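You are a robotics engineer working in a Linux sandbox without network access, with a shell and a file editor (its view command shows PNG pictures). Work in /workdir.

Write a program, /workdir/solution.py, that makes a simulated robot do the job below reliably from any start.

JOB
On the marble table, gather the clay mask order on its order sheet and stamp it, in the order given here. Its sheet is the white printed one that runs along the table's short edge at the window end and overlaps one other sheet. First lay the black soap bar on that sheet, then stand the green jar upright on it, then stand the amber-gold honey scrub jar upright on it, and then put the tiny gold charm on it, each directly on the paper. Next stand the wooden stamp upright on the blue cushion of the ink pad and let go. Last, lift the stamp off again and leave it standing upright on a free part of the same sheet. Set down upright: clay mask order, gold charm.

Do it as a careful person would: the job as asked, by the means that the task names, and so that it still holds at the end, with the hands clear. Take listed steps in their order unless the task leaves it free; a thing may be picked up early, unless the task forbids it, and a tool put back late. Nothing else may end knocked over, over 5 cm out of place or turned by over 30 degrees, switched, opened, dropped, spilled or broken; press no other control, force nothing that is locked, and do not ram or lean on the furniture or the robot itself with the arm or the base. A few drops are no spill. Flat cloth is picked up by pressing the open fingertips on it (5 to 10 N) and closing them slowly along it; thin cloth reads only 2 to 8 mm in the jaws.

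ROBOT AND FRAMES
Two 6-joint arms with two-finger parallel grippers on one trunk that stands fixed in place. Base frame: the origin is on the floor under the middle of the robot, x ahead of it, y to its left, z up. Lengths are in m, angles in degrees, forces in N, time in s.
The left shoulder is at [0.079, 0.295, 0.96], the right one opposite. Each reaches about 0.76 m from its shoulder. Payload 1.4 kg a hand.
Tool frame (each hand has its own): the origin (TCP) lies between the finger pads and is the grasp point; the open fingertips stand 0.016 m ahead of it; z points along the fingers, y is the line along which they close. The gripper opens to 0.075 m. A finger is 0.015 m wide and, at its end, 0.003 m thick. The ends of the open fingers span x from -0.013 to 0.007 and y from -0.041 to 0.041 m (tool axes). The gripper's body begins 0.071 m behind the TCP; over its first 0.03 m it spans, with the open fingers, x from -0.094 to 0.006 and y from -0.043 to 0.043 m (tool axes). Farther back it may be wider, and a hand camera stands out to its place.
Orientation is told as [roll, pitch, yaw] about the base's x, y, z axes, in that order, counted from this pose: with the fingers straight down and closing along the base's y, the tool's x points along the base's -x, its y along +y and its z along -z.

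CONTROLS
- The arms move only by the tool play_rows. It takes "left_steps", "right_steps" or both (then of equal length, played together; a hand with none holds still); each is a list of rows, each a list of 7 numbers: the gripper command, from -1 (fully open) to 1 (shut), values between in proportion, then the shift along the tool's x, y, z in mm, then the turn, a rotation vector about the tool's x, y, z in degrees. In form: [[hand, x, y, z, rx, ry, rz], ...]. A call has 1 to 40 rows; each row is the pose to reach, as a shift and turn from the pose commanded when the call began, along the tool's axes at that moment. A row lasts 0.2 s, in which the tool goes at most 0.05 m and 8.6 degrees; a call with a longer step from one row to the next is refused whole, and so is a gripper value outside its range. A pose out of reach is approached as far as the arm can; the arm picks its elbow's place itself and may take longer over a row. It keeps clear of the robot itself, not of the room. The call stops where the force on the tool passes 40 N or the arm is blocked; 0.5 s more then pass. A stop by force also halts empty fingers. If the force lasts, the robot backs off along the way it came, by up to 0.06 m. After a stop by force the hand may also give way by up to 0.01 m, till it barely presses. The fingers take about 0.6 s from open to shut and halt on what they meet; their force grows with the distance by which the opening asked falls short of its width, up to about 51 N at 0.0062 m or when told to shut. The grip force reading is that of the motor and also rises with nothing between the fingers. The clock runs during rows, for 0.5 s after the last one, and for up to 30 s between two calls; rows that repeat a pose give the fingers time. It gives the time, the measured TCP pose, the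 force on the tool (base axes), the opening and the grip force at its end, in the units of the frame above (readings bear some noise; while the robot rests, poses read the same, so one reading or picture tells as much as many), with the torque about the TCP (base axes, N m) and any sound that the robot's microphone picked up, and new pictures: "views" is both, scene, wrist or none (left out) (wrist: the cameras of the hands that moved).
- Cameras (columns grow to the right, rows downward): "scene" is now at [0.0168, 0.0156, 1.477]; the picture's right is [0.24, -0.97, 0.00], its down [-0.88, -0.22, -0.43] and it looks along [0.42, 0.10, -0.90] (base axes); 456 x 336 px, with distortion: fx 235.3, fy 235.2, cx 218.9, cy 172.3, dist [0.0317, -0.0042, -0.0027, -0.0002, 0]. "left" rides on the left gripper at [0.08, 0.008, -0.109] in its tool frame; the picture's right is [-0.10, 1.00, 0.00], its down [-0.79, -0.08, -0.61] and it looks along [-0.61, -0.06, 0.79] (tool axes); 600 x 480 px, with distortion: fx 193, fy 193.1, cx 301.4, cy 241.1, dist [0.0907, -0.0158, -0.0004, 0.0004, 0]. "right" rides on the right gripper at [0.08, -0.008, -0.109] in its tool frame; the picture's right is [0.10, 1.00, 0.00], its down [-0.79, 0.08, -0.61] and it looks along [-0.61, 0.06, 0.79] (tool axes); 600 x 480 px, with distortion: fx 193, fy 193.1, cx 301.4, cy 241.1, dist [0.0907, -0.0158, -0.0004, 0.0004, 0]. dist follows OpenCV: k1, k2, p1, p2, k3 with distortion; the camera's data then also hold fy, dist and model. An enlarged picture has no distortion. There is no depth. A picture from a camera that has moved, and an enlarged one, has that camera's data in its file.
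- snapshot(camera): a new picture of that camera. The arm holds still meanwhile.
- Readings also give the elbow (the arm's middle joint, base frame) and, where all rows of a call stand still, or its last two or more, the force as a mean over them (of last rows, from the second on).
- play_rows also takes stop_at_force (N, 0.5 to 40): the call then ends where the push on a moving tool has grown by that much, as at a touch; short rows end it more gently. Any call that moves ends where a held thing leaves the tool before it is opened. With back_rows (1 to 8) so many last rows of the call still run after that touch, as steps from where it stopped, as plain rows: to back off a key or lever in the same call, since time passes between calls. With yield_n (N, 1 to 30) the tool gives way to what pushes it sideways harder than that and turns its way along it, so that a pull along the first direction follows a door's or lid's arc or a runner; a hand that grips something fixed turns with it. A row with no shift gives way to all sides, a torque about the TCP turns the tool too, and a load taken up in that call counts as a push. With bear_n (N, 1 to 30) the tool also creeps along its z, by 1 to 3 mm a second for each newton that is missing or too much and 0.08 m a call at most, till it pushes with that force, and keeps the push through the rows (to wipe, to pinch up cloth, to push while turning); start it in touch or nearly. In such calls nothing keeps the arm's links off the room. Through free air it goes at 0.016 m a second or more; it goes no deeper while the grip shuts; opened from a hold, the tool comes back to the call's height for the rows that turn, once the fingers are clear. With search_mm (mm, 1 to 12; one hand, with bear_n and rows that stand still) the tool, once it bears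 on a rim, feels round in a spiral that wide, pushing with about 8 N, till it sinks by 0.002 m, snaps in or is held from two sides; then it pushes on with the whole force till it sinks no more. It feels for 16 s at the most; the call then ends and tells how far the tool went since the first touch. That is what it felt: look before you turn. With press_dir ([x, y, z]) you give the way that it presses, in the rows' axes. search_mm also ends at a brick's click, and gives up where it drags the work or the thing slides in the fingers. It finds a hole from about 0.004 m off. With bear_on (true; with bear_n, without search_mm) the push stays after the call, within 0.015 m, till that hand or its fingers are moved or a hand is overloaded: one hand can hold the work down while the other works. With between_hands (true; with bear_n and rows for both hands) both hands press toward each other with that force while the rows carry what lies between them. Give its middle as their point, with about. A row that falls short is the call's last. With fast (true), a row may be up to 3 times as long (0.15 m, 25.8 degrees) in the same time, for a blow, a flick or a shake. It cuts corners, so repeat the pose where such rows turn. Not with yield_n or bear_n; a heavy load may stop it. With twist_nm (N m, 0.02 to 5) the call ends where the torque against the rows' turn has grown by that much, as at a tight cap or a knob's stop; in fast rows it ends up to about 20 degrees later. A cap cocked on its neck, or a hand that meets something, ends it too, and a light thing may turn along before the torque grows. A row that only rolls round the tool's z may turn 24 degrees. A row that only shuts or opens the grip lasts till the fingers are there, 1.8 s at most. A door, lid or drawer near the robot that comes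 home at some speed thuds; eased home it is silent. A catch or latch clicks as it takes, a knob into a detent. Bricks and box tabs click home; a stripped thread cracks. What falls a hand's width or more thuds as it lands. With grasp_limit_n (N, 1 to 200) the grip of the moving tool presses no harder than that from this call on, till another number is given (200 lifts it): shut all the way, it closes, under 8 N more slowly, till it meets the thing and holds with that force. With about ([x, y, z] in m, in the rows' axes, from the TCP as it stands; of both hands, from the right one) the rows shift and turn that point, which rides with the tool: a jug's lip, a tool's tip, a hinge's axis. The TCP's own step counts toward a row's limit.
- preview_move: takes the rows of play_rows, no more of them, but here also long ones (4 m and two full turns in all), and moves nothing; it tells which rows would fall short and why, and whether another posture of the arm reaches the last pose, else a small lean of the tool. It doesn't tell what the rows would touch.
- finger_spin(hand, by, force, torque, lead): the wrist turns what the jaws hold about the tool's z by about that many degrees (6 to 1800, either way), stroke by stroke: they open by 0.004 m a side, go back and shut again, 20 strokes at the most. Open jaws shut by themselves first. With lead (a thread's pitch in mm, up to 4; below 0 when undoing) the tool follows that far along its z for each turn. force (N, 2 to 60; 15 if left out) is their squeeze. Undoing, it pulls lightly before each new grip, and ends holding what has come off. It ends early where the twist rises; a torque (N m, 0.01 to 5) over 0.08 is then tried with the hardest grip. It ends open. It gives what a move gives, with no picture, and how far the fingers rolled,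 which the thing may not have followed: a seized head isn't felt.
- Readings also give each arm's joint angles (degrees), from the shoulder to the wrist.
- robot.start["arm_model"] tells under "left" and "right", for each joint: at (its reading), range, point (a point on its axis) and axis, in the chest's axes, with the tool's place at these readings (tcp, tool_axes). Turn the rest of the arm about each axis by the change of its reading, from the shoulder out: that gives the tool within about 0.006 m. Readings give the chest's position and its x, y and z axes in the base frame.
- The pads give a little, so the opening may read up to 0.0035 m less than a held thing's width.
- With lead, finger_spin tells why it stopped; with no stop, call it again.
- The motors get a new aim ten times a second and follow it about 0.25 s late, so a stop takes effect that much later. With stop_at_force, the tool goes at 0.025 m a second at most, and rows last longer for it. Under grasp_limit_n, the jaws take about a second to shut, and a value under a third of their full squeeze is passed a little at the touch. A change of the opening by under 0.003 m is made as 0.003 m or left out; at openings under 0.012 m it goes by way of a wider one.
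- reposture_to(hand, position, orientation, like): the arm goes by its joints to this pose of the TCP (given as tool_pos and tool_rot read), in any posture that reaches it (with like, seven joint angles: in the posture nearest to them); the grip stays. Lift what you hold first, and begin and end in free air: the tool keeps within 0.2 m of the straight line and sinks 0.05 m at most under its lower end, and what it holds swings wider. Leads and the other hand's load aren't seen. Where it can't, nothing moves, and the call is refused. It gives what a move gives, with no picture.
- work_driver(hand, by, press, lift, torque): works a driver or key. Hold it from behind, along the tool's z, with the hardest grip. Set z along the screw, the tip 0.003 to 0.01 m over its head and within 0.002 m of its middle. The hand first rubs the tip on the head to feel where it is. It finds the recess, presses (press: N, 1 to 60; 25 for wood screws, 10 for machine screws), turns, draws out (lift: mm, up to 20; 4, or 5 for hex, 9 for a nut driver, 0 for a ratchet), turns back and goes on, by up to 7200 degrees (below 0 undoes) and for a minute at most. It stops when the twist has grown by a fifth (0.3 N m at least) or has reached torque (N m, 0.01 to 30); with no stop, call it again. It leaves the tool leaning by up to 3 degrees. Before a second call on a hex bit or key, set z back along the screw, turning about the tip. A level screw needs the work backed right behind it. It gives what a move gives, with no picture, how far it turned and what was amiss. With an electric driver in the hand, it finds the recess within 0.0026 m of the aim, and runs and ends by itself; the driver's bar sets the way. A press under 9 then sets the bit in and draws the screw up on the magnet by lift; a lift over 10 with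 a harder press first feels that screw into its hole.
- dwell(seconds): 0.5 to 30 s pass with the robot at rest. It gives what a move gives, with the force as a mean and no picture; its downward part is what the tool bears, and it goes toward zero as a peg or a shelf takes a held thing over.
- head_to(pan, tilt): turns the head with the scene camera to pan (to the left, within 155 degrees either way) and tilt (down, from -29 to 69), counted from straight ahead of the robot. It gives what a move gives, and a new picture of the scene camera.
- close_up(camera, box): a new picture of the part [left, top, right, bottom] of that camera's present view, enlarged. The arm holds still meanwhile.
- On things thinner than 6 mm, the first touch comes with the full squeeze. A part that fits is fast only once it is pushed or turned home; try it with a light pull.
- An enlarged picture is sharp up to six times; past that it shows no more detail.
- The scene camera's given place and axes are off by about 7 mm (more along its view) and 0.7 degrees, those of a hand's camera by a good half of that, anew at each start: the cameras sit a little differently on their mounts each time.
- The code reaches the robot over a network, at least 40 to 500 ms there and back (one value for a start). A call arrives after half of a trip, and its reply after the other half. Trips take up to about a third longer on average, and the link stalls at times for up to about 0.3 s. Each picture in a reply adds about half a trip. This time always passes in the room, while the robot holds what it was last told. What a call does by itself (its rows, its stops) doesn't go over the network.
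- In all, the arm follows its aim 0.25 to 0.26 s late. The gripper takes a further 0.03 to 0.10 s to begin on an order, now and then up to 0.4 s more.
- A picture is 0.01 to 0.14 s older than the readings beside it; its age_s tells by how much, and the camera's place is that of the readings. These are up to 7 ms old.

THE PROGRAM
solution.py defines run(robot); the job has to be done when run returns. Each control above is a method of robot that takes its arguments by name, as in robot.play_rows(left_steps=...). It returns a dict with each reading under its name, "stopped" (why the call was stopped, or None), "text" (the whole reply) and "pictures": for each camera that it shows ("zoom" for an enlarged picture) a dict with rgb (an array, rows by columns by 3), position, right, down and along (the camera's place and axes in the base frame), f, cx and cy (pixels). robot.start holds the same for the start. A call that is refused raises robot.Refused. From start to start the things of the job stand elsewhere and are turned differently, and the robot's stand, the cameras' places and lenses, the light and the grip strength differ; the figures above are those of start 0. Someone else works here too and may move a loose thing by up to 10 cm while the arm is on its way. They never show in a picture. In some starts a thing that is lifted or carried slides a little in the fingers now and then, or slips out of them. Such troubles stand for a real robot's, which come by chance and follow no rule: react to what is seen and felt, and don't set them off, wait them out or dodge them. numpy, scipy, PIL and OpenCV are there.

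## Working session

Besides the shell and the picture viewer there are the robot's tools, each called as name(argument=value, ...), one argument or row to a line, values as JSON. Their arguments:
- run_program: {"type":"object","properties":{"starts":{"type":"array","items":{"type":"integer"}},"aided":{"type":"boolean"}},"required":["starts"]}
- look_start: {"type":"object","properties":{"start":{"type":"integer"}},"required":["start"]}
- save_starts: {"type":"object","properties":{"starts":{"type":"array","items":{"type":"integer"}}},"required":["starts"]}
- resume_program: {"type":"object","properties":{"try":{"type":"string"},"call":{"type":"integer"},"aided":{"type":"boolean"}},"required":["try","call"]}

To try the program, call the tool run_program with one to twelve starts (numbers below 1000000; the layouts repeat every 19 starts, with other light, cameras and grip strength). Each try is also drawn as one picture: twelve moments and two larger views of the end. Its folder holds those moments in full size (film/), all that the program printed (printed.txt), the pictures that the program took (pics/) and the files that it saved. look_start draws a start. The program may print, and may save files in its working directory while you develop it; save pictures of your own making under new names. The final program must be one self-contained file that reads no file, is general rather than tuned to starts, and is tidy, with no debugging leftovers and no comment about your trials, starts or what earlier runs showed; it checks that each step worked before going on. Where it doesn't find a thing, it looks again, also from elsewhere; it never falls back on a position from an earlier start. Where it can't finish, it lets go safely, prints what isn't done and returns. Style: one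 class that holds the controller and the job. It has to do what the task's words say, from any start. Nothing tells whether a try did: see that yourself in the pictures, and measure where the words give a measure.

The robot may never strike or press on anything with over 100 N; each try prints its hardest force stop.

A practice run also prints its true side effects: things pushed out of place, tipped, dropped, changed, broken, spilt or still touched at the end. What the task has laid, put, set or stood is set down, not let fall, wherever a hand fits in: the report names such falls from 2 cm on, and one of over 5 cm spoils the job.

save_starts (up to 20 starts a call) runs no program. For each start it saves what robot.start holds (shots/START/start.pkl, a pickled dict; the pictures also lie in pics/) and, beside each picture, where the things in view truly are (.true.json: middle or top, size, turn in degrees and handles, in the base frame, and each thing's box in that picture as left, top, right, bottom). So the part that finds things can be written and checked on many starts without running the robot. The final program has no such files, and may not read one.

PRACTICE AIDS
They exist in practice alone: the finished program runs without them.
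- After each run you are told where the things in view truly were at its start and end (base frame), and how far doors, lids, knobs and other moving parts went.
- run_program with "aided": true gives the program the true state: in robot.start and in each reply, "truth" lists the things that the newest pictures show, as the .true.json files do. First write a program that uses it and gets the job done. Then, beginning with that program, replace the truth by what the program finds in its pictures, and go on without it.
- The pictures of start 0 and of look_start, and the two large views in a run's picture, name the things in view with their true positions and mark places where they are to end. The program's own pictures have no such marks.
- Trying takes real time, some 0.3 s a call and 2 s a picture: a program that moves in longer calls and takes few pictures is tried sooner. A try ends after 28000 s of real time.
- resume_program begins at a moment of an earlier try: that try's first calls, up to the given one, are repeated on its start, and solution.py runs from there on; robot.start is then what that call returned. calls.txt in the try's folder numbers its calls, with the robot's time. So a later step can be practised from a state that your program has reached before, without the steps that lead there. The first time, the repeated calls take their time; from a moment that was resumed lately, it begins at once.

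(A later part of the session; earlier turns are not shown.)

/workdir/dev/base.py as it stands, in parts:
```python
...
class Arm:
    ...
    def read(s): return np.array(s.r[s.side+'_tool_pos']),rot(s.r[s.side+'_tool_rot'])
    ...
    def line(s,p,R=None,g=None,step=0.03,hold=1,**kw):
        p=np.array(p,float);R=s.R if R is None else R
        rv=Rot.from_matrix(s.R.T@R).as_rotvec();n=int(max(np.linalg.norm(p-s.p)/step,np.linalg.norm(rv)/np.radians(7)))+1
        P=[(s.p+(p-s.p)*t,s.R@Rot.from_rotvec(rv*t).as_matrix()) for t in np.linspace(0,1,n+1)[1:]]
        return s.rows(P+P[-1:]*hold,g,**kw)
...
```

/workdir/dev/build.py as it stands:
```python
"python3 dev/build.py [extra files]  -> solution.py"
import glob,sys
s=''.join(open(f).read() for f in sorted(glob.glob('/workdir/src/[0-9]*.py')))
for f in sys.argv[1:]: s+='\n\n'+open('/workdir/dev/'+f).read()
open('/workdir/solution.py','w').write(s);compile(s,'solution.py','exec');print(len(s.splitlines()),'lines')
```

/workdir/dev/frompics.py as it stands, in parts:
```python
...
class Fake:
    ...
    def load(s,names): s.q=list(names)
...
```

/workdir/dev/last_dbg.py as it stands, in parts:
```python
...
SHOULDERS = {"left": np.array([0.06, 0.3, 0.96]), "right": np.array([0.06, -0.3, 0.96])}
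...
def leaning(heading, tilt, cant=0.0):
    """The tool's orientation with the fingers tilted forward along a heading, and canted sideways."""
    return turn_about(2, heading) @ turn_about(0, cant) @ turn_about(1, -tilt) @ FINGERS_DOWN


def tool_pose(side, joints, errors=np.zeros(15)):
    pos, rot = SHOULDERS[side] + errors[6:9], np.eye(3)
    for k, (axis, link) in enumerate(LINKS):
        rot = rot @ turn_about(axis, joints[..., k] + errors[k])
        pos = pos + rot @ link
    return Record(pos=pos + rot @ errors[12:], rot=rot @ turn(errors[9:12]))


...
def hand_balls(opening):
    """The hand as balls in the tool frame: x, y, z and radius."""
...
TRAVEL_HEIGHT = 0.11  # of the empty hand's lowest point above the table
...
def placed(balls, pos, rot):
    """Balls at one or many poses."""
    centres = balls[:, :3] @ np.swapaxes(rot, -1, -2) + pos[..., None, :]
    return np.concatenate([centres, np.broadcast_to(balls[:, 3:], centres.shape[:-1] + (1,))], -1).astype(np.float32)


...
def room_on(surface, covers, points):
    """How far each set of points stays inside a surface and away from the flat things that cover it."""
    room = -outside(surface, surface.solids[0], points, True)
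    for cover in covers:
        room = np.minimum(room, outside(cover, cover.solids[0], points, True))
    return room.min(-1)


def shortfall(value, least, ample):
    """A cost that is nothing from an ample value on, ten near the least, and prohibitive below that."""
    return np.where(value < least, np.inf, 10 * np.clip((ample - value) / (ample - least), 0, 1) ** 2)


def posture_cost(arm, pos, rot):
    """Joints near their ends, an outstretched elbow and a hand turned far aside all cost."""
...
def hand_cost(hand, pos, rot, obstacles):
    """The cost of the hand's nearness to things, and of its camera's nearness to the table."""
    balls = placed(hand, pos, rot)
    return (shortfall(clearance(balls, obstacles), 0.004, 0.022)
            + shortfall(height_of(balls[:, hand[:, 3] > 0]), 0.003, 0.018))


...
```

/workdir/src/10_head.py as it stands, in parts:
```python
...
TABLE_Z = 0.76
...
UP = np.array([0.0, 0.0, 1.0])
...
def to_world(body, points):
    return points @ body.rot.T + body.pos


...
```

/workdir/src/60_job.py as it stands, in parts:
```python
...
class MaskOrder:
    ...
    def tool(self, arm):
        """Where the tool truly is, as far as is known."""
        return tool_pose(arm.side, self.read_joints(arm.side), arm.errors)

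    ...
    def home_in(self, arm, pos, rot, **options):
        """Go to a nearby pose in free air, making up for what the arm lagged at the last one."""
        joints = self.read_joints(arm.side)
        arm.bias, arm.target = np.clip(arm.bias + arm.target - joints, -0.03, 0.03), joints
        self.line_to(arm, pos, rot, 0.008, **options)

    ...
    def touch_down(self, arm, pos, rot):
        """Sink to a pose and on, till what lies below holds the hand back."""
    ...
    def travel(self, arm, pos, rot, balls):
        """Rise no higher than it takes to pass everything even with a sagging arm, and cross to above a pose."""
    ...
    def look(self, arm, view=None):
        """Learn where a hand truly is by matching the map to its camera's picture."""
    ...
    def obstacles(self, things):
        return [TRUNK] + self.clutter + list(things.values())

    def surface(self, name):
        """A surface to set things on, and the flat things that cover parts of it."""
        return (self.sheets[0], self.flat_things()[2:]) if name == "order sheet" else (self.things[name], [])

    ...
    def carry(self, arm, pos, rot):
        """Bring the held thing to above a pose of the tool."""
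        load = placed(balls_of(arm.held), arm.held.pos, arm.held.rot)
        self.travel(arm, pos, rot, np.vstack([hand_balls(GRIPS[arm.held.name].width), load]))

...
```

```bash
cd /workdir && python3 - <<'E'
import pickle,glob,numpy as np,collections
for b in ('075','076','077','078','086','087'):
    rows=[]
    for f in sorted(glob.glob(f'runs/{b}_*/rows.pkl')):
        rows+=[(f[14:17],)+tuple(r) for r in pickle.load(open(f,'rb'))]
    print('==',b,len(rows))
    if not rows: continue
    c=collections.Counter();k=collections.Counter()
    for r in rows:
        key=(str(r[1]),round(float(r[2])),int(r[3]));c[key]+=1
        bad=r[8]>6 or r[9]>10
        if bad: k[key]+=1;print('   ',r[0],r[1],[round(float(x),1) for x in r[2:]])
    print({a:f"{k[a]}/{c[a]}" for a in sorted(c)})
E
grep -n "rows.append" dev/exp1[0-4].py | cut -c1-300
```

```text
== 075 74
    223 D [1.0, 1.0, 8.3, 3.4, 80.0, 90.0, 80.0, 89.0, 31.7]
    224 A [1.0, 3.0, 4.6, 6.1, 6.2, 0.0, 7.1, 3.0, 47.6]
    224 A [1.0, 2.0, -0.6, 5.0, 31.6, 90.0, 31.6, 88.0, 34.7]
    231 E [2.0, 3.0, 3.6, 3.9, 5.2, 16.0, 426.6, 2.0, 47.3]
    235 E [2.0, 2.0, 6.0, 3.0, 34.1, 90.0, 34.1, 88.0, 37.7]
{('A', 0, 0): '0/8', ('A', 1, 1): '0/5', ('A', 1, 2): '1/1', ('A', 1, 3): '1/1', ('A', 2, 4): '0/1', ('B', 0, 0): '0/11', ('B', 0, 1): '0/1', ('B', 1, 0): '0/1', ('B', 1, 1): '0/2', ('C', 0, 0): '0/7', ('C', 1, 0): '0/1', ('C', 1, 1): '0/4', ('C', 1, 2): '0/2', ('D', 1, 1): '1/7', ('D', 2, 0): '0/1', ('D', 2, 1): '0/4', ('D', 2, 2): '0/1', ('D', 2, 4): '0/1', ('D', 3, 2): '0/1', ('E', 0, 0): '0/1', ('E', 1, 0): '0/1', ('E', 1, 1): '0/2', ('E', 1, 2): '0/1', ('E', 2, 2): '1/3', ('E', 2, 3): '1/5', ('E', 3, 4): '0/1'}
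== 076 59
    221 G [2.0, 5.0, 6.3, 3.5, 10.0, 0.0, 10.0, 5.0, 50.9, 5.0]
    221 G [0.0, 0.0, 2.8, 3.9, 16.0, 90.0, 16.2, 90.0, 41.1, 1.4]
    223 F [1.0, 1.0, 0.3, 3.6, 55.8, 0.0, 55.8, 1.0, 48.4, 3.2]
    224 F [1.0, 1.0, 13.5, 1.5, 6.8, 0.0, 6.8, 1.0, 47.8, 35.4]
    224 G [0.0, 0.0, -0.8, 3.3, 33.2, 90.0, 33.5, 90.0, 43.3, 8.2]
    231 F [0.0, 0.0, -0.1, 2.9, 55.4, 90.0, 54.5, 90.0, 47.4, 14.0]
    235 B [1.0, 2.0, 8.3, 4.4, 34.7, 77.0, 27.1, 88.0, 33.4, 2.2]
{('B', 0, 0): '0/7', ('B', 1, 0): '0/1', ('B', 1, 1): '0/8', ('B', 1, 2): '1/5', ('B', 1, 3): '0/1', ('B', 2, 3): '0/1', ('F', 0, 0): '1/8', ('F', 0, 1): '0/1', ('F', 1, 1): '2/8', ('F', 1, 2): '0/1', ('F', 2, 3): '0/1', ('G', 0, 0): '2/14', ('G', 1, 1): '0/2', ('G', 2, 5): '1/1'}
== 077 90
{('D', 0, 0): '0/7', ('D', 0, 1): '0/5', ('D', 1, 0): '0/2', ('D', 1, 1): '0/14', ('D', 1, 2): '0/4', ('D', 2, 1): '0/7', ('D', 2, 2): '0/1', ('D', 3, 0): '0/1', ('D', 3, 1): '0/3', ('D', 3, 2): '0/1', ('D', 3, 4): '0/1', ('E', 0, 0): '0/16', ('E', 0, 1): '0/5', ('E', 1, 0): '0/2', ('E', 1, 1): '0/11', ('E', 1, 2): '0/4', ('E', 2, 1): '0/1', ('E', 2, 2): '0/3', ('E', 2, 3): '0/2'}
== 078 123
    221 P [0.0, 0.0, 12.3, 3.1, 17.5, 44.0, 4.5, 180.0, 52.8, 10.4, 0.8, 6.0, 6.0]
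    221 Q [2.0, 2.0, 5.1, 4.3, 23.3, 34.0, 20.9, 178.0, 51.5, 3.2, 1.4, 26.0, 13.0]
    222 Q [0.0, 0.0, 2.7, 3.4, 33.7, 90.0, 33.7, 90.0, 29.0, 2.2, 3.9, 8.0, 1.0]
    224 Q [1.0, 1.0, -1.0, 5.4, 87.9, 0.0, 87.1, 179.0, 51.5, 21.6, 3.4, 26.0, 3.0]
    226 P [0.0, 0.0, 4.3, 3.3, 6.4, 0.0, 6.4, 0.0, 31.1, 1.0, 2.1, 6.0, 1.0]
    227 P [1.0, 2.0, 10.5, 2.8, 29.6, 38.0, 26.2, 178.0, 42.6, 4.5, 0.8, 6.0, 4.0]
    227 P [1.0, 2.0, 5.7, 1.7, 7.7, 0.0, 8.3, 2.0, 46.6, 8.5, 0.7, 6.0, 6.0]
    227 Q [0.0, 0.0, 3.3, 4.9, 10.5, 18.0, 57.2, 180.0, 45.2, 3.6, 3.9, 26.0, 7.0]
    228 P [1.0, 2.0, 15.0, 1.0, 14.2, 0.0, 14.2, 2.0, 31.7, 1.4, 2.8, 6.0, 4.0]
    228 P [1.0, 1.0, 7.6, 3.7, 18.8, 90.0, 18.8, 89.0, 27.8, 1.0, 0.7, 6.0, 10.0]
    230 Q [0.0, 0.0, 10.9, 4.2, 5.8, 0.0, 7.2, 0.0, 40.6, 2.8, 4.0, 14.0, 6.0]
    232 P [0.0, 0.0, 4.7, 3.4, 15.3, 32.0, 8.5, 180.0, 39.5, 4.0, 1.6, 6.0, 6.0]
    234 Q [2.0, 1.0, 1.6, 5.6, 34.2, 61.0, 44.4, 179.0, 38.1, 1.4, 3.4, 20.0, 7.0]
    235 P [1.0, 2.0, 11.5, 3.0, 7.3, 0.0, 7.3, 2.0, 33.7, 2.2, 0.6, 6.0, 3.0]
{('P', 0, 0): '3/33', ('P', 0, 1): '0/1', ('P', 1, 0): '0/2', ('P', 1, 1): '1/14', ('P', 1, 2): '4/8', ('P', 2, 2): '0/2', ('P', 2, 3): '0/2', ('P', 2, 4): '0/2', ('Q', 0, 0): '3/36', ('Q', 0, 1): '0/6', ('Q', 1, 0): '0/1', ('Q', 1, 1): '1/7', ('Q', 1, 2): '0/2', ('Q', 1, 3): '0/1', ('Q', 2, 1): '1/2', ('Q', 2, 2): '1/1', ('Q', 2, 3): '0/2', ('Q', 5, 5): '0/1'}
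== 086 79
    221 T [3.0, 5.0, 0.9, 0.9, 30.8, 90.0, 30.8, 85.0, 42.6, 3.0, 0.1, 55.3, 6.0]
    222 T [2.0, 4.0, 8.6, 0.8, 41.1, 90.0, 41.1, 86.0, 50.1, 8.2, 0.1, 54.8, 3.0]
    223 T [2.0, 2.0, 3.9, 0.8, 29.1, 65.0, 13.3, 2.0, 49.1, 7.1, 0.1, 55.0, 2.0]
    223 T [1.0, 1.0, 0.7, 1.1, 1.0, 0.0, 6.4, 1.0, 39.7, 13.6, 1.2, 55.7, 5.0]
    224 T [2.0, 2.0, 4.0, 0.9, 3.7, 0.0, 6.4, 178.0, 49.2, 12.6, 55.0, 55.6, 4.0]
    224 T [1.0, 2.0, 5.4, 3.0, 29.6, 90.0, 29.6, 88.0, 42.6, 0.0, 16.7, 54.8, 5.0]
    227 T [1.0, 2.0, 1.7, 1.0, 148.4, 0.0, 148.4, 178.0, 41.4, 5.8, 0.0, 54.7, 4.0]
    228 T [0.0, 0.0, 3.8, 0.9, 23.0, 90.0, 22.1, 90.0, 42.8, 10.0, 0.1, 55.3, 2.0]
    230 T [1.0, 2.0, -0.4, 2.4, 3.3, 0.0, 6.5, 2.0, 40.8, 6.0, 8.1, 56.0, 3.0]
    230 T [0.0, 1.0, 1.8, 0.8, 64.6, 0.0, 64.9, 179.0, 24.3, 7.1, 0.0, 54.8, 5.0]
    232 T [1.0, 2.0, 6.6, 1.0, 133.3, 90.0, 133.3, 88.0, 46.3, 6.0, 0.1, 54.8, 0.0]
    234 T [1.0, 1.0, 1.0, 0.9, 113.3, 90.0, 113.3, 89.0, 41.8, 4.0, 0.1, 55.0, 1.0]
    235 T [2.0, 2.0, 7.5, 1.1, 63.7, 90.0, 63.7, 88.0, 31.3, 1.0, 0.0, 54.8, 1.0]
    243 T [2.0, 2.0, 5.2, 1.0, 83.2, 90.0, 83.2, 88.0, 50.5, 1.4, 0.0, 55.4, 0.0]
{('T', 0, 0): '1/17', ('T', 0, 1): '1/1', ('T', 1, 1): '2/32', ('T', 1, 2): '4/12', ('T', 2, 2): '4/11', ('T', 2, 3): '0/1', ('T', 2, 4): '1/2', ('T', 3, 5): '1/1', ('T', 4, 8): '0/1', ('T', 5, 8): '0/1'}
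== 087 130
    221 C [3.0, 5.0, 14.4, 5.1, 17.3, 0.0, 17.3, 5.0, 51.7, 3.2, 2.3, 1.0, 0.0]
    222 C [7.0, 4.0, 11.4, 4.8, 7.6, 0.0, 7.6, 4.0, 50.3, 1.4, 0.7, 6.0, 0.0]
    223 C [2.0, 3.0, 4.6, 5.1, 51.6, 90.0, 51.6, 87.0, 49.4, 1.4, 0.8, 0.0, 1.0]
    227 C [1.0, 2.0, 0.1, 5.1, 19.3, 60.0, 14.6, 2.0, 50.2, 18.8, 1.7, 1.0, 13.0]
    230 C [0.0, 0.0, 1.5, 4.8, 36.3, 90.0, 36.9, 90.0, 40.5, 14.6, 0.4, 1.0, 5.0]
    231 C [8.0, 1.0, 7.7, 4.8, 17.5, 0.0, 17.5, 1.0, 47.9, 3.6, 2.9, 7.0, 13.0]
    232 C [1.0, 2.0, -0.9, 5.0, 37.7, 90.0, 36.6, 88.0, 36.0, 8.0, 0.2, 1.0, 8.0]
    234 C [1.0, 2.0, 3.7, 5.0, 57.0, 90.0, 57.0, 88.0, 41.6, 1.4, 1.4, 0.0, 0.0]
    235 C [8.0, 2.0, 8.8, 5.1, 8.1, 0.0, 8.1, 2.0, 34.9, 1.4, -0.0, 7.0, 3.0]
    235 C [0.0, 0.0, 1.2, 5.1, 1.0, 0.0, 10.0, 0.0, 46.6, 24.0, 0.2, 1.0, 10.0]
    235 C [1.0, 1.0, 7.5, 5.3, 11.2, 29.0, 5.2, 179.0, 49.6, 0.0, 4.8, 2.0, 11.0]
{('C', 0, 0): '2/46', ('C', 0, 1): '0/3', ('C', 1, 0): '0/16', ('C', 1, 1): '1/26', ('C', 1, 2): '3/18', ('C', 1, 3): '0/1', ('C', 2, 1): '0/3', ('C', 2, 2): '0/1', ('C', 2, 3): '1/5', ('C', 2, 4): '0/1', ('C', 3, 0): '0/1', ('C', 3, 1): '0/2', ('C', 3, 3): '0/1', ('C', 3, 5): '1/2', ('C', 4, 1): '0/1', ('C', 7, 4): '1/1', ('C', 8, 1): '1/1', ('C', 8, 2): '1/1'}
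dev/exp10.py:27:        s.rows.append((v,a[0][2]*1000-772,a[1],tip,gap*1000,d1,b[1],d2,abs(c[2]-a[2]),np.degrees(np.arccos(-rot[2,2]))))
dev/exp11.py:24:        s.rows.append((v,a[0][2]*1000-772,a[1],tip,gap*1000,d1,b[1],d2,abs(c[2]-a[2]),np.degrees(np.arccos(-rot[2,2])),1000*np.linalg.norm(sh()-sh0,axis=1).max()))
dev/exp12.py:27:        s.rows.append((v,a[0][2]*1000-772,a[1],tip,gap*1000,d1,b[1],d2,abs(c[2]-a[2]),np.degrees(np.arccos(-rot[2,2]))))
dev/exp13.py:30:        s.rows.append((v,a[0][2]*1000-772,a[1],tip,gap*1000,d1,b[1],d2,abs(c[2]-a[2]),np.degrees(np.arccos(-rot[2,2])),1000*np.linalg.norm(sh()-sh0,axis=1).max(),sunk,depth*1000,len(s.rows)))
dev/exp14.py:23:        s.rows.append((v,a[0][2]*1000-772,a[1],tip,gap*1000,d1,b[1],d2,abs(c[2]-a[2]),np.degrees(np.arccos(-rot[2,2])),1000*np.linalg.norm(sh()-sh0,axis=1).max(),f,w*1000,len(s.rows)))
```

```bash
cd /workdir && cat dev/an14.py; echo ----; cat dev/exp12.py | head -40; echo; sed -n 1,30p dev/exp14.py
```

```text
import glob,pickle,numpy as np
D=[]
for f in sorted(glob.glob('runs/086*/rows.pkl')):
    R=pickle.load(open(f,'rb'));L=pickle.load(open(f.replace('rows','rel'),'rb'))
    for r,(sh,t) in zip(R,L):
        c=sh.mean(0);ex=sh[1]-sh[0];ey=sh[3]-sh[0];ex/=np.linalg.norm(ex);ey/=np.linalg.norm(ey)
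        p=np.array(t['centre'])-c;yaw=(np.radians(t['yaw'])-np.arctan2(ex[1],ex[0])+np.pi/2)%np.pi-np.pi/2
        D.append((f[-12:-9],p@ex*1000,p@ey*1000,np.degrees(yaw),r[1],r[2],r[3],r[8]>30 or r[7]>25 or r[6]>40))
for d in D: print(d[0],np.round(d[1:7]).astype(int),'FLIP' if d[7] else '')
print(L[0][1])
----
VARIANTS=list('DE');N=45
class Exp(MaskOrder):
    T={}
    def call(s,c,**k):
        r=super().call(c,**k)
        for t in r.get('truth',[]): s.T[t['name']]=t
        return r
    def soap(s):
        t=s.T['soap bar'];return np.array(t['centre']),min(t['tilt'],180-t['tilt']),t['tilt']
    def tips(s,arm):
        t=s.tool(arm);h=hand_balls(0.055);return 1000*height_of(placed(h[h[:,3]==0],t.pos,t.rot))
    def relieve(s,arm):
        arm.target=s.read_joints(arm.side);arm.sense=np.zeros(6);arm.bias=np.zeros(6);s.drive(arm,[arm.target]*3)
    def release(s,v,arm,pos,rot):
        W=arm.side+'_opening'
        if v in 'D': s.descend(arm,pos,rot,[0.016,0.008,0.004,0.0018,0.0018])
        else: s.touch_down(arm,pos,rot)
        if v in 'ABC':
            aim=tool_pose(arm.side,arm.target,arm.errors);s.set_opening(arm,0.0,grasp_limit_n=1)
            s.press(arm,aim.pos,aim.rot,0.006);s.call('dwell',seconds=10.0)
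        if v in 'CE': s.relieve(arm);pass
        a=s.soap();tip=s.tips(arm);w=s.reading[W]
        s.set_opening(arm,w+(0.005 if v=='A' else 0.003));b=s.soap();gap=s.reading[W]-0.055
        
        s.let_go(arm);c=s.soap()
        d1,d2=np.linalg.norm(b[0]-a[0])*1000,np.linalg.norm(c[0]-a[0])*1000
        s.rows.append((v,a[0][2]*1000-772,a[1],tip,gap*1000,d1,b[1],d2,abs(c[2]-a[2]),np.degrees(np.arccos(-rot[2,2]))))
        return d2<6 and c[1]<3
    def work(s):
        s.rows=[];s.clear_hands();s.map_things(s.find_workplace())
        for arm in s.arms: s.calibrate(arm)
        rng=np.random.default_rng();n=0;fails=0
        while n<N and fails<3 and s.soap()[1]<30:
            try:
                s.survey();way=s.plan(STEPS[:1],USUAL_GRIPS) or s.plan(STEPS[:1],AWKWARD_GRIPS)
                if way is None: break
                arm=next(a for a in s.arms if a.side==way.side)
                s.approach(arm,'soap',way,True);s.grasp(arm,'soap',way);way.rot=way.grip_rot;way.pos=way.grip_pos;s.line_to(arm,way.pos+0.025*UP,way.rot)
                held=arm.held;pos=arm.taken_at.pos;rot=way.rot;off=None
                for k in range(15):

VARIANTS=list('T');N=14
class Exp(MaskOrder):
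    T={}
    def call(s,c,**k):
        r=super().call(c,**k)
        for t in r.get('truth',[]): s.T[t['name']]=t
        return r
    def soap(s):
        t=s.T['soap bar'];return np.array(t['centre']),min(t['tilt'],180-t['tilt']),t['tilt']
    def tips(s,arm):
        t=s.tool(arm);h=hand_balls(0.055);return 1000*height_of(placed(h[h[:,3]==0],t.pos,t.rot))
    def relieve(s,arm):
        arm.target=s.read_joints(arm.side);arm.sense=np.zeros(6);arm.bias=np.zeros(6);s.drive(arm,[arm.target]*3)
    def release(s,v,arm,pos,rot):
        W=arm.side+'_opening';G=arm.side+'_grip_force'
        sh=lambda:np.array(s.T['clay mask order sheet']['own_corners']);sh0=sh()
        w=s.reading[W];s.set_opening(arm,w-0.003,grasp_limit_n=200)
        s.touch_down(arm,pos,rot)
        a=s.soap();tip=s.tips(arm);w=s.reading[W];rel=(sh(),dict(s.T['soap bar']))
        s.set_opening(arm,w+0.001);s.call('dwell',seconds=1.5);b=s.soap();gap=s.reading[W]-w;f=s.reading[G]
        s.let_go(arm);c=s.soap()
        d1,d2=np.linalg.norm(b[0]-a[0])*1000,np.linalg.norm(c[0]-a[0])*1000
        s.rows.append((v,a[0][2]*1000-772,a[1],tip,gap*1000,d1,b[1],d2,abs(c[2]-a[2]),np.degrees(np.arccos(-rot[2,2])),1000*np.linalg.norm(sh()-sh0,axis=1).max(),f,w*1000,len(s.rows)))
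        s.rel.append(rel)
        return d2<6 and c[1]<3
    def work(s):
        s.rows=[];s.rel=[];s.clear_hands();s.map_things(s.find_workplace())
        for arm in s.arms: s.calibrate(arm)
        rng=np.random.default_rng();n=0;fails=0;k0=rng.integers(2)
        while n<N and fails<3 and s.soap()[1]<30:
```

```bash
cd /workdir && cat > dev/an15.py <<'E'
import glob,pickle,numpy as np,cv2,os
D=[]
def add(tag,sh,t,flip):
    sh=np.array(sh);c=sh.mean(0);ex=sh[1]-sh[0];ey=sh[3]-sh[0];ex/=np.linalg.norm(ex);ey/=np.linalg.norm(ey)
    p=np.array(t['centre'])-c;a=np.radians(t['yaw']);u=np.array([np.cos(a),np.sin(a),0]);yaw=np.arctan2(u@ey,u@ex)
    D.append((tag,p@ex*1000,p@ey*1000,(np.degrees(yaw)+90)%180-90,min(t['tilt'],180-t['tilt']),flip))
for f in sorted(glob.glob('runs/08[67]*/rows.pkl')):
    R=pickle.load(open(f,'rb'));L=pickle.load(open(f.replace('rows','rel'),'rb'))
    for r,l in zip(R,L): add(f[5:17],l[0],l[1],r[8]>30 or r[7]>25 or r[6]>25)
for f in sorted(glob.glob('runs/*/log.pkl')):
    log=pickle.load(open(f,'rb'));S=None;P=None;R={};held=False
    for i,(n,kw,r) in enumerate(log):
        old=S;oldR=dict(R);R.update(r)
        for t in r.get('truth',[]):
            if t['name']=='soap bar': S=t
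            if t['name']=='clay mask order sheet': P=t
        if n=='play_rows' and S and old and P:
            s='left' if 'left_steps' in kw else 'right';shut=kw[s+'_steps'][-1][0]>0.99
            near=np.linalg.norm(np.array(old['centre'])-oldR[s+'_tool_pos'])<0.045
            if shut and near and R[s+'_opening']>0.045: held=True
            elif held and not shut:
                held=False;d=np.linalg.norm(np.array(S['centre'])-old['centre'])*1000
                if old['centre'][2]<0.778 and np.linalg.norm(np.array(old['centre'])-P['centre'])<0.16: add(f[5:17],P['own_corners'],old,d>25 or abs(S['tilt']-old['tilt'])>25)
pickle.dump(D,open('/tmp/D.pkl','wb'))
print(len(D),sum(d[5] for d in D))
im=np.full((1000,1500,3),255,np.uint8)
for k in (0,1):
    o=np.array([375+750*k,500]);cv2.rectangle(im,tuple(o-[315,445]),tuple(o+[315,445]),(0,0,0),1)
    for d in sorted(D,key=lambda d:d[5]):
        a=np.radians(d[3]);R=np.array([[np.cos(a),-np.sin(a)],[np.sin(a),np.cos(a)]]);c=np.array(d[1:3])
        col=(0,0,255) if d[5] else (200,160,120)
        if k==0: cv2.line(im,tuple((o+3*(c-4*R[:,0])).astype(int).tolist()),tuple((o+3*(c+4*R[:,0])).astype(int).tolist()),col,2 if d[5] else 1,cv2.LINE_AA)
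        elif d[5]: cv2.polylines(im,[(o+3*(c+np.array([[40,27.5],[-40,27.5],[-40,-27.5],[40,-27.5]])@R.T)).astype(np.int32)],True,col,1,cv2.LINE_AA)
cv2.imwrite('/tmp/a.png',im)
for d in D:
    if d[5]: print(d[0],np.round(d[1:5]))
E
python3 dev/an15.py
```

```text
Traceback (most recent call last):
  File "/workdir/dev/an15.py", line 12, in <module>
    for i,(n,kw,r) in enumerate(log):
          ^^^^^^^^
ValueError: not enough values to unpack (expected 3, got 2)
```

View /tmp/a.png

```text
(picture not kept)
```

```bash
cd /workdir && sed -i "s/    log=pickle.load(open(f,'rb'));S=None;P=None;R={};held=False/    log=pickle.load(open(f,'rb'));S=None;P=None;R={};held=False\n    if len(log[0])!=3: continue/; s/if t\['name'\]=='clay mask order sheet': P=t/if t['name']=='clay mask order sheet' and 'own_corners' in t: P=t/" dev/an15.py && python3 dev/an15.py
```

```text
Traceback (most recent call last):
  File "/workdir/dev/an15.py", line 12, in <module>
    if len(log[0])!=3: continue
           ~~~^^^
KeyError: 0
```

View /tmp/a.png

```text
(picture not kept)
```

```bash
cd /workdir && sed -i "s/    if len(log\[0\])!=3: continue/    if not isinstance(log,list) or not log or len(log[0])!=3 or not isinstance(log[0][0],str): continue/" dev/an15.py && rm /tmp/a.png && python3 dev/an15.py
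```

```text
337 26
086_start221 [ 33. -42. -28.   5.]
086_start222 [53. 81.  5.  4.]
086_start223 [51.  2. 90.  2.]
086_start224 [26. 99. 10.  2.]
086_start224 [ 38. -98.  -3.   2.]
086_start227 [50. 84. 63.  2.]
086_start228 [49. 80. -3.  0.]
086_start230 [ 43. -34. -75.   1.]
086_start232 [46. 82.  1.  2.]
086_start234 [49. 92. -5.  1.]
086_start235 [45. 99.  4.  2.]
086_start243 [49. 77.  3.  2.]
087_start223 [ 51.  -2. -77.   3.]
087_start227 [ 9. 88. 88.  2.]
087_start230 [ 30. -28. -66.   0.]
087_start232 [  35. -100.  -37.    2.]
087_start234 [47. 94. -2.  2.]
087_start235 [ 38. -80.  47.   1.]
014_start28/ [48. 65.  4.  1.]
018_start32/ [34. 96.  9.  2.]
018_start33/ [ 43.  -0. -80.   2.]
053_start204 [38. 69. -3.  6.]
072_start223 [ 52.   3. -86.   1.]
072_start231 [49. 80. -6.  0.]
074_start223 [ 39.   7. -83.   0.]
090_start252 [ 44.  88. -79.   1.]
```

View /tmp/a.png

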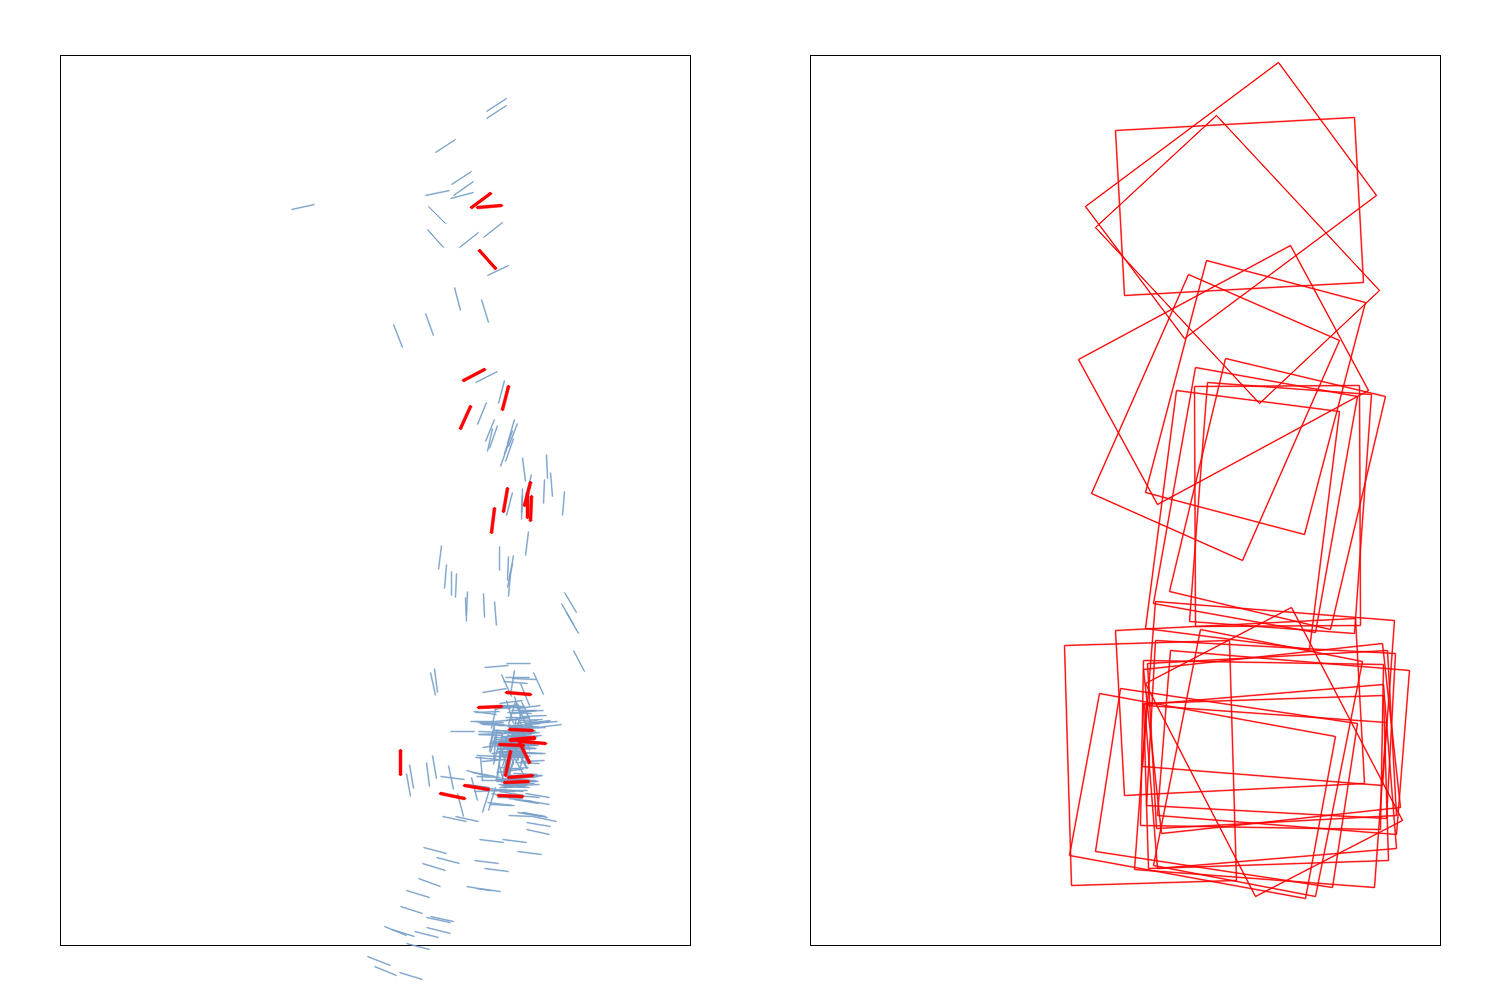

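```bash
cd /workdir && grep -ln "bear_on\|arms\[0\]\|other" dev/exp*.py dev/x_*.py; sed -n 30,70p dev/exp14.py; cat src/50_plan.py
```

```text
dev/exp.py
dev/exp4.py
dev/exp7.py
dev/x_drop.py
dev/x_slack.py
dev/x_soap.py
dev/x_soap2.py
dev/x_soap3.py
        while n<N and fails<3 and s.soap()[1]<30:
            try:
                s.survey();way=s.plan(STEPS[:1],USUAL_GRIPS) or s.plan(STEPS[:1],AWKWARD_GRIPS)
                if way is None: break
                arm=next(a for a in s.arms if a.side==way.side)
                s.approach(arm,'soap',way,True);s.grasp(arm,'soap',way);s.carry(arm,way.pos,way.rot);s.look(arm)
                held=arm.held;pos=to_world(s.sheets[0],to_local(s.sheets[0],way.place))-way.rot@held.pos;rot=way.rot;off=None
                for k in range(15):
                    v=VARIANTS[(n+k0)%len(VARIANTS)];n+=1
                    if off is None: off=(s.tool(arm).pos-s.soap()[0])[:2]
                    arm.held=None;arm.clear_opening=0.075
                    if not s.release(v,arm,pos,turn(rng.normal(0,0.012,3))@rot) or n>=N: break
                    at=np.append(s.soap()[0][:2]+off,way.pos[2]+rng.uniform(-0.001,0.001))
                    s.home_in(arm,at+0.012*UP,rot,play=0.012);s.look(arm);s.descend(arm,at,rot,[0.002,0.002])
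                    if s.set_opening(arm,0.0,grasp_limit_n=25)<0.05: s.let_go(arm);break
                    t=s.tool(arm);pos=np.append(pos[:2],t.pos[2]);s.line_to(arm,pos+0.02*UP,rot)
                s.things['soap']=carried(s.tool(arm),held);s.things['soap'].pos[2]=TABLE_Z;s.things['soap'].rot=turn_about(2,yaw_of(s.things['soap'].rot))
                if arm.opening==0: s.touch_down(arm,pos,rot)
            except SETBACKS as e: print('!',str(e)[-90:]);fails+=1
            arm.held=None;s.clear_hands()
def run(robot):
    J=Exp(robot)
    try: J.work()
    except Exception as e: print(repr(e)[:200])
    import pickle;pickle.dump(J.rows,open('rows.pkl','wb'));pickle.dump(J.rel,open('rel.pkl','wb'));print(len(J.rows))


# ---------------------------------------------------------------- choosing grips and places

# anchor: the point of the tool that comes to that height on the thing's axis; floor: least height of the
# fingertips; width: of the thing between the pads; opening: of the fingers on their way down and up;
# tolerance: how far off the hand may be, along x, y and z, when it shuts; tilt_cost: weight of a leaning hand.
JAR_GRIP = dict(anchor=(0, 0, 0.002), floor=0.004, width=0.053, opening=0.075, force=25, tolerance=0.006, tilt_cost=1)
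GRIPS = {
    "soap": Record(**{**JAR_GRIP, "width": 0.055, "floor": 0.005}, height=0.012),
    "green jar": Record(**JAR_GRIP, height=0.04),
    "amber jar": Record(**JAR_GRIP, height=0.044),
    # The charm is a bell, to be taken by its waist: pinched at its flared rim, it shoots out of the fingers.
    "charm": Record(anchor=(0, 0, 0.009), floor=0.0045, width=0.008, opening=0.032, force=6,
                    tolerance=(0.003, 0.003, 0.002), tilt_cost=12, height=0.0),
    "stamp": Record(**{**JAR_GRIP, "width": 0.028, "opening": 0.055}, height=0.057),
}
# How many grips to weigh, and how far one on the soap may be skewed, canted and shifted toward an end.
USUAL_GRIPS = Record(count=2500, spread=0.5, limits=(0.28, 0.14, 0.018))
AWKWARD_GRIPS = Record(count=25000, spread=0.9, limits=(0.35, 0.21, 0.028))
TRUNK = Record(name="trunk", pos=np.zeros(3), rot=np.eye(3), solids=[block(0.3, 0.8, 0.8, 0.95, step=1.0)])
TRAVEL_HEIGHT = 0.11  # of the empty hand's lowest point above the table
FAR = 0.04  # clearances beyond this aren't told apart


def balls_of(thing):
    """Points all over a thing, as balls in its frame."""
    points = np.vstack([part.at for part in thing.solids])
    points = points[np.argsort(-np.linalg.norm(points - points.mean(0), axis=1))]
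    points = points[np.unique(points // 0.014, axis=0, return_index=True)[1]]
    return np.column_stack([points, np.zeros(len(points))])


def placed(balls, pos, rot):
    """Balls at one or many poses."""
    centres = balls[:, :3] @ np.swapaxes(rot, -1, -2) + pos[..., None, :]
    return np.concatenate([centres, np.broadcast_to(balls[:, 3:], centres.shape[:-1] + (1,))], -1).astype(np.float32)


def outside(thing, part, points, upright_faces_only=False):
    """How far points lie outside a part of a thing, at the least."""
    local = to_local(thing, points)
    if part.is_round:
        low, high = part.corners.min(0), part.corners.max(0)
        gaps = np.stack([np.hypot(local[..., 0], local[..., 1]) - high[0],
                         np.maximum(low[2] - local[..., 2], local[..., 2] - high[2])])
        return np.linalg.norm(np.maximum(gaps, 0), axis=0) + np.minimum(gaps.max(0), 0)
    planes = part.planes[np.abs(part.planes[:, 2]) < 0.01] if upright_faces_only else part.planes
    return (local @ planes[:, :3].T + planes[:, 3]).max(-1)


def clearance(balls, things):
    """The least gap between each set of balls and the things."""
    gaps = np.full(balls.shape[:-1], FAR)
    for thing in things:
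        corners = to_world(thing, np.vstack([part.corners for part in thing.solids]))
        low, high = corners.min(0), corners.max(0)
        near = np.ones(gaps.shape, bool)
        for axis in range(3):
            near &= np.abs(balls[..., axis] - (low + high)[axis] / 2) < (high - low)[axis] / 2 + FAR + balls[..., 3]
        close = balls[near]
        for part in thing.solids:
            gaps[near] = np.minimum(gaps[near], outside(thing, part, close[:, :3]) - close[:, 3])
    return gaps.min(-1)


def height_of(balls):
    """Height of the lowest of each set of balls above the table."""
    return (balls[..., 2] - balls[..., 3]).min(-1) - TABLE_Z


def room_on(surface, covers, points):
    """How far each set of points stays inside a surface and away from the flat things that cover it."""
    room = -outside(surface, surface.solids[0], points, True)
    for cover in covers:
        room = np.minimum(room, outside(cover, cover.solids[0], points, True))
    return room.min(-1)


def shortfall(value, least, ample):
    """A cost that is nothing from an ample value on, ten near the least, and prohibitive below that."""
    return np.where(value < least, np.inf, 10 * np.clip((ample - value) / (ample - least), 0, 1) ** 2)


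def posture_cost(arm, pos, rot):
    """Joints near their ends, an outstretched elbow and a hand turned far aside all cost."""
    joints = joints_for(arm.side, pos, rot, arm.errors)
    raised = joints_for(arm.side, pos + TRAVEL_HEIGHT * UP, rot, arm.errors)
    raised[..., 2] = joints[..., 2]
    margin = np.minimum(joint_margin(joints), joint_margin(raised))
    return (0.4 * shortfall(margin, 0.0, 0.15) + 0.2 * shortfall(joints[..., 2], 0.0, 1.2)
            + 0.6 * (joints[..., 5] + arm.errors[5]) ** 2)


def hand_cost(hand, pos, rot, obstacles):
    """The cost of the hand's nearness to things, and of its camera's nearness to the table."""
    balls = placed(hand, pos, rot)
    return (shortfall(clearance(balls, obstacles), 0.004, 0.022)
            + shortfall(height_of(balls[:, hand[:, 3] > 0]), 0.003, 0.018))


def subset(options, keep):
    return Record(**{key: values[keep] for key, values in vars(options).items()})


def cheapest(ways, count):
    """The cheapest few possible ways at each spot."""
    order = np.lexsort([ways.cost, ways.spot])
    rank = np.arange(len(order)) - np.searchsorted(ways.spot[order], ways.spot[order])
    return subset(ways, order[(rank < count) & np.isfinite(ways.cost[order])])


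def grips_on(thing, arm, obstacles, choice, random):
    """Tool poses that take a thing, with their costs."""
    grip, radial, count = GRIPS[thing.name], thing.pos - SHOULDERS[arm.side], choice.count
    tilt = np.radians(random.uniform(-15, 53, count))
    heading = np.arctan2(radial[1], radial[0]) + np.clip(random.normal(0, 0.8, count), -2, 2)
    skew, cant, along = np.zeros((3, count))
    if thing.name == "soap":
        skew, cant, along = (np.clip(random.normal(0, choice.spread, (count, 3)), -1, 1) * choice.limits).T
        heading += wrap(yaw_of(thing.rot) - heading, np.pi) + skew
    rot = leaning(heading, tilt, cant)
    pos = thing.pos + grip.height * UP + along[:, None] * thing.rot[:, 0] - rot @ grip.anchor
    hand = hand_balls(grip.opening)
    pos[:, 2] += np.maximum(grip.floor - height_of(placed(hand[hand[:, 3] == 0], pos, rot)), 0)
    cost = (posture_cost(arm, pos, rot) + grip.tilt_cost * (tilt - 0.2) ** 2
            + (skew / 0.14) ** 2 + (cant / 0.08) ** 2 + (along / 0.014) ** 2)
    grips = subset(Record(pos=pos, rot=rot, yaw=yaw_of(thing.rot) + skew, cost=cost), np.isfinite(cost))
    grips.cost += hand_cost(hand, grips.pos, grips.rot, obstacles)
    return subset(grips, np.isfinite(grips.cost))


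def transfers(thing, arm, grips, surface, covers, obstacles, random, count=15000):
    """Ways to set a thing, taken by one of some grips, down on a surface; the cheapest few at each spot."""
    corners = surface.solids[0].corners
    spots = grid(*[np.arange(-(n // 0.012), n // 0.012 + 1) * 0.012 for n in corners.max(0)[:2]], [corners[:, 2].max()])
    spots = to_world(surface, spots)
    spots = spots[room_on(surface, covers, spots[:, None]) > 0.018]
    odds = np.exp(-(grips.cost - grips.cost.min()) / 2)
    grip, spot = random.choice(len(odds), count, p=odds / odds.sum()), random.integers(len(spots), size=count)
    spin = random.uniform(-1, 1, count) * random.choice([0.5, 2.0], count)
    swing = turn_about(2, spin)
    ways = Record(spot=spot, place=spots[spot], yaw=grips.yaw[grip] + spin, side=np.full(count, arm.side, object),
                  grip_pos=grips.pos[grip], grip_rot=grips.rot[grip], rot=swing @ grips.rot[grip],
                  pos=spots[spot] + np.einsum("nij,nj->ni", swing, grips.pos[grip] - thing.pos))
    ways.cost = (grips.cost[grip] + posture_cost(arm, ways.pos, ways.rot) + 0.3 * spin ** 2
                 + 3 * np.linalg.norm(ways.place - thing.pos, axis=1))
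    ways = subset(ways, np.isfinite(ways.cost))
    ways.balls = placed(balls_of(thing), ways.place, turn_about(2, ways.yaw))
    ways.cost += shortfall(room_on(surface, covers, ways.balls[..., :3]), 0.003, 0.022)
    ways = cheapest(ways, 20)
    hand = hand_balls(GRIPS[thing.name].opening)
    others = [other for other in obstacles if other is not surface]
    ways.cost += hand_cost(hand, ways.pos, ways.rot, obstacles) + shortfall(clearance(ways.balls, others), 0.004, 0.022)
    ways = cheapest(ways, 4)
    ways.balls = np.concatenate([ways.balls, placed(hand, ways.pos, ways.rot),
                                 placed(hand, ways.grip_pos, ways.grip_rot)], axis=1)
    return ways


def set_down_as(name, way):
    thing = thing_at(name, way.place, way.yaw)
    thing.pos = way.place.copy()
    return thing


def best_first_way(names, choices, width=16):
    """Of the ways for each of some steps, the first one of the sequence that crowds its things least."""
    plans = [Record(cost=0.0, things={}, first=None)]
    for name, ways in zip(names, choices):
        gaps, grown = {}, []
        for plan in plans:
            others = [thing for thing in plan.things.values() if thing.name != name]
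            for thing in others:
                if id(thing) not in gaps:
                    gaps[id(thing)] = clearance(ways.balls, [thing])
            gap = np.min([gaps[id(thing)] for thing in others] + [np.full(len(ways.cost), FAR)], axis=0)
            cost = plan.cost + ways.cost + np.minimum(shortfall(gap, 0.004, 0.022), 40)
            for _ in range(6):
                way = subset(ways, cost.argmin())
                grown.append(Record(cost=cost.min(), first=plan.first or way,
                                    things={**plan.things, name: set_down_as(name, way)}))
                cost[np.linalg.norm(ways.place - way.place, axis=1) < 0.02] += 1000
        plans = sorted(grown, key=lambda plan: plan.cost)[:width]
    return plans[0].first
```

```bash
cd /workdir && python3 - <<'E'
s=open('dev/exp14.py').read()
s=s.replace("VARIANTS=list('T');N=14","VARIANTS=list('H');N=14")
s=s.replace("    def work(s):","""    def hold_sheet(s,busy,way):
        arm=next(a for a in s.arms if a is not busy);sheet,covers=s.surface('order sheet');n=3000;r=s.random
        spots=to_world(sheet,r.uniform(-1,1,(n,3))*sheet.solids[0].corners.max(0)*[1,1,0]);spots[:,2]=TABLE_Z
        spots=spots[room_on(sheet,covers,spots[:,None])>0.015];n=len(spots)
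        radial=spots-SHOULDERS[arm.side];tilt=r.uniform(0,0.8,n)
        rot=leaning(np.arctan2(radial[:,1],radial[:,0])+r.normal(0,0.3,n),tilt);pos=spots-rot@[0,0,0.016]
        hand=hand_balls(0.0);B=placed(hand_balls(0.075),way.pos,way.rot);A=placed(hand,pos,rot)
        gap=(np.linalg.norm(A[:,:,None,:3]-B[None,None,:,:3],axis=-1)-A[:,:,None,3]-B[None,None,:,3]).min((1,2))
        cost=posture_cost(arm,pos,rot)+hand_cost(hand,pos,rot,s.obstacles(s.things))+shortfall(gap,0.025,0.1)+(tilt-0.3)**2
        k=cost.argmin()
        if not np.isfinite(cost[k]): raise RuntimeError('no spot')
        pos,rot=pos[k],rot[k];arm.opening=0.0;arm.clear_opening=0.0
        s.travel(arm,pos+TRAVEL_HEIGHT*UP,rot,hand);s.look(arm);s.home_in(arm,pos+0.03*UP,rot,play=0.012);s.look(arm)
        s.touch_down(arm,pos,rot)
        print('hold',arm.side,round(float(cost[k]),1),'gap',round(gap[k]*1000),'dist',round(1000*np.linalg.norm(spots[k]-way.place)),'z',round(1000*(s.tool(arm).pos[2]-pos[2]),1),'cmd',round(1000*(tool_pose(arm.side,arm.target,arm.errors).pos[2]-pos[2]),1))
    def work(s):""")
s=s.replace("s.carry(arm,way.pos,way.rot);s.look(arm)\n","s.carry(arm,way.pos,way.rot);s.look(arm);s.hold_sheet(arm,way)\n")
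s=s.replace("print(len(J.rows))","print(len(J.rows),'kicks',[(i,round(r[7]),r[8]) for i,r in enumerate(J.rows) if r[7]>6 or r[8]>10],'creep',[round(r[10]) for r in J.rows])")
open('dev/exp16.py','w').write(s)
E
python3 dev/build.py exp16.py
```

```text
1546 lines
```

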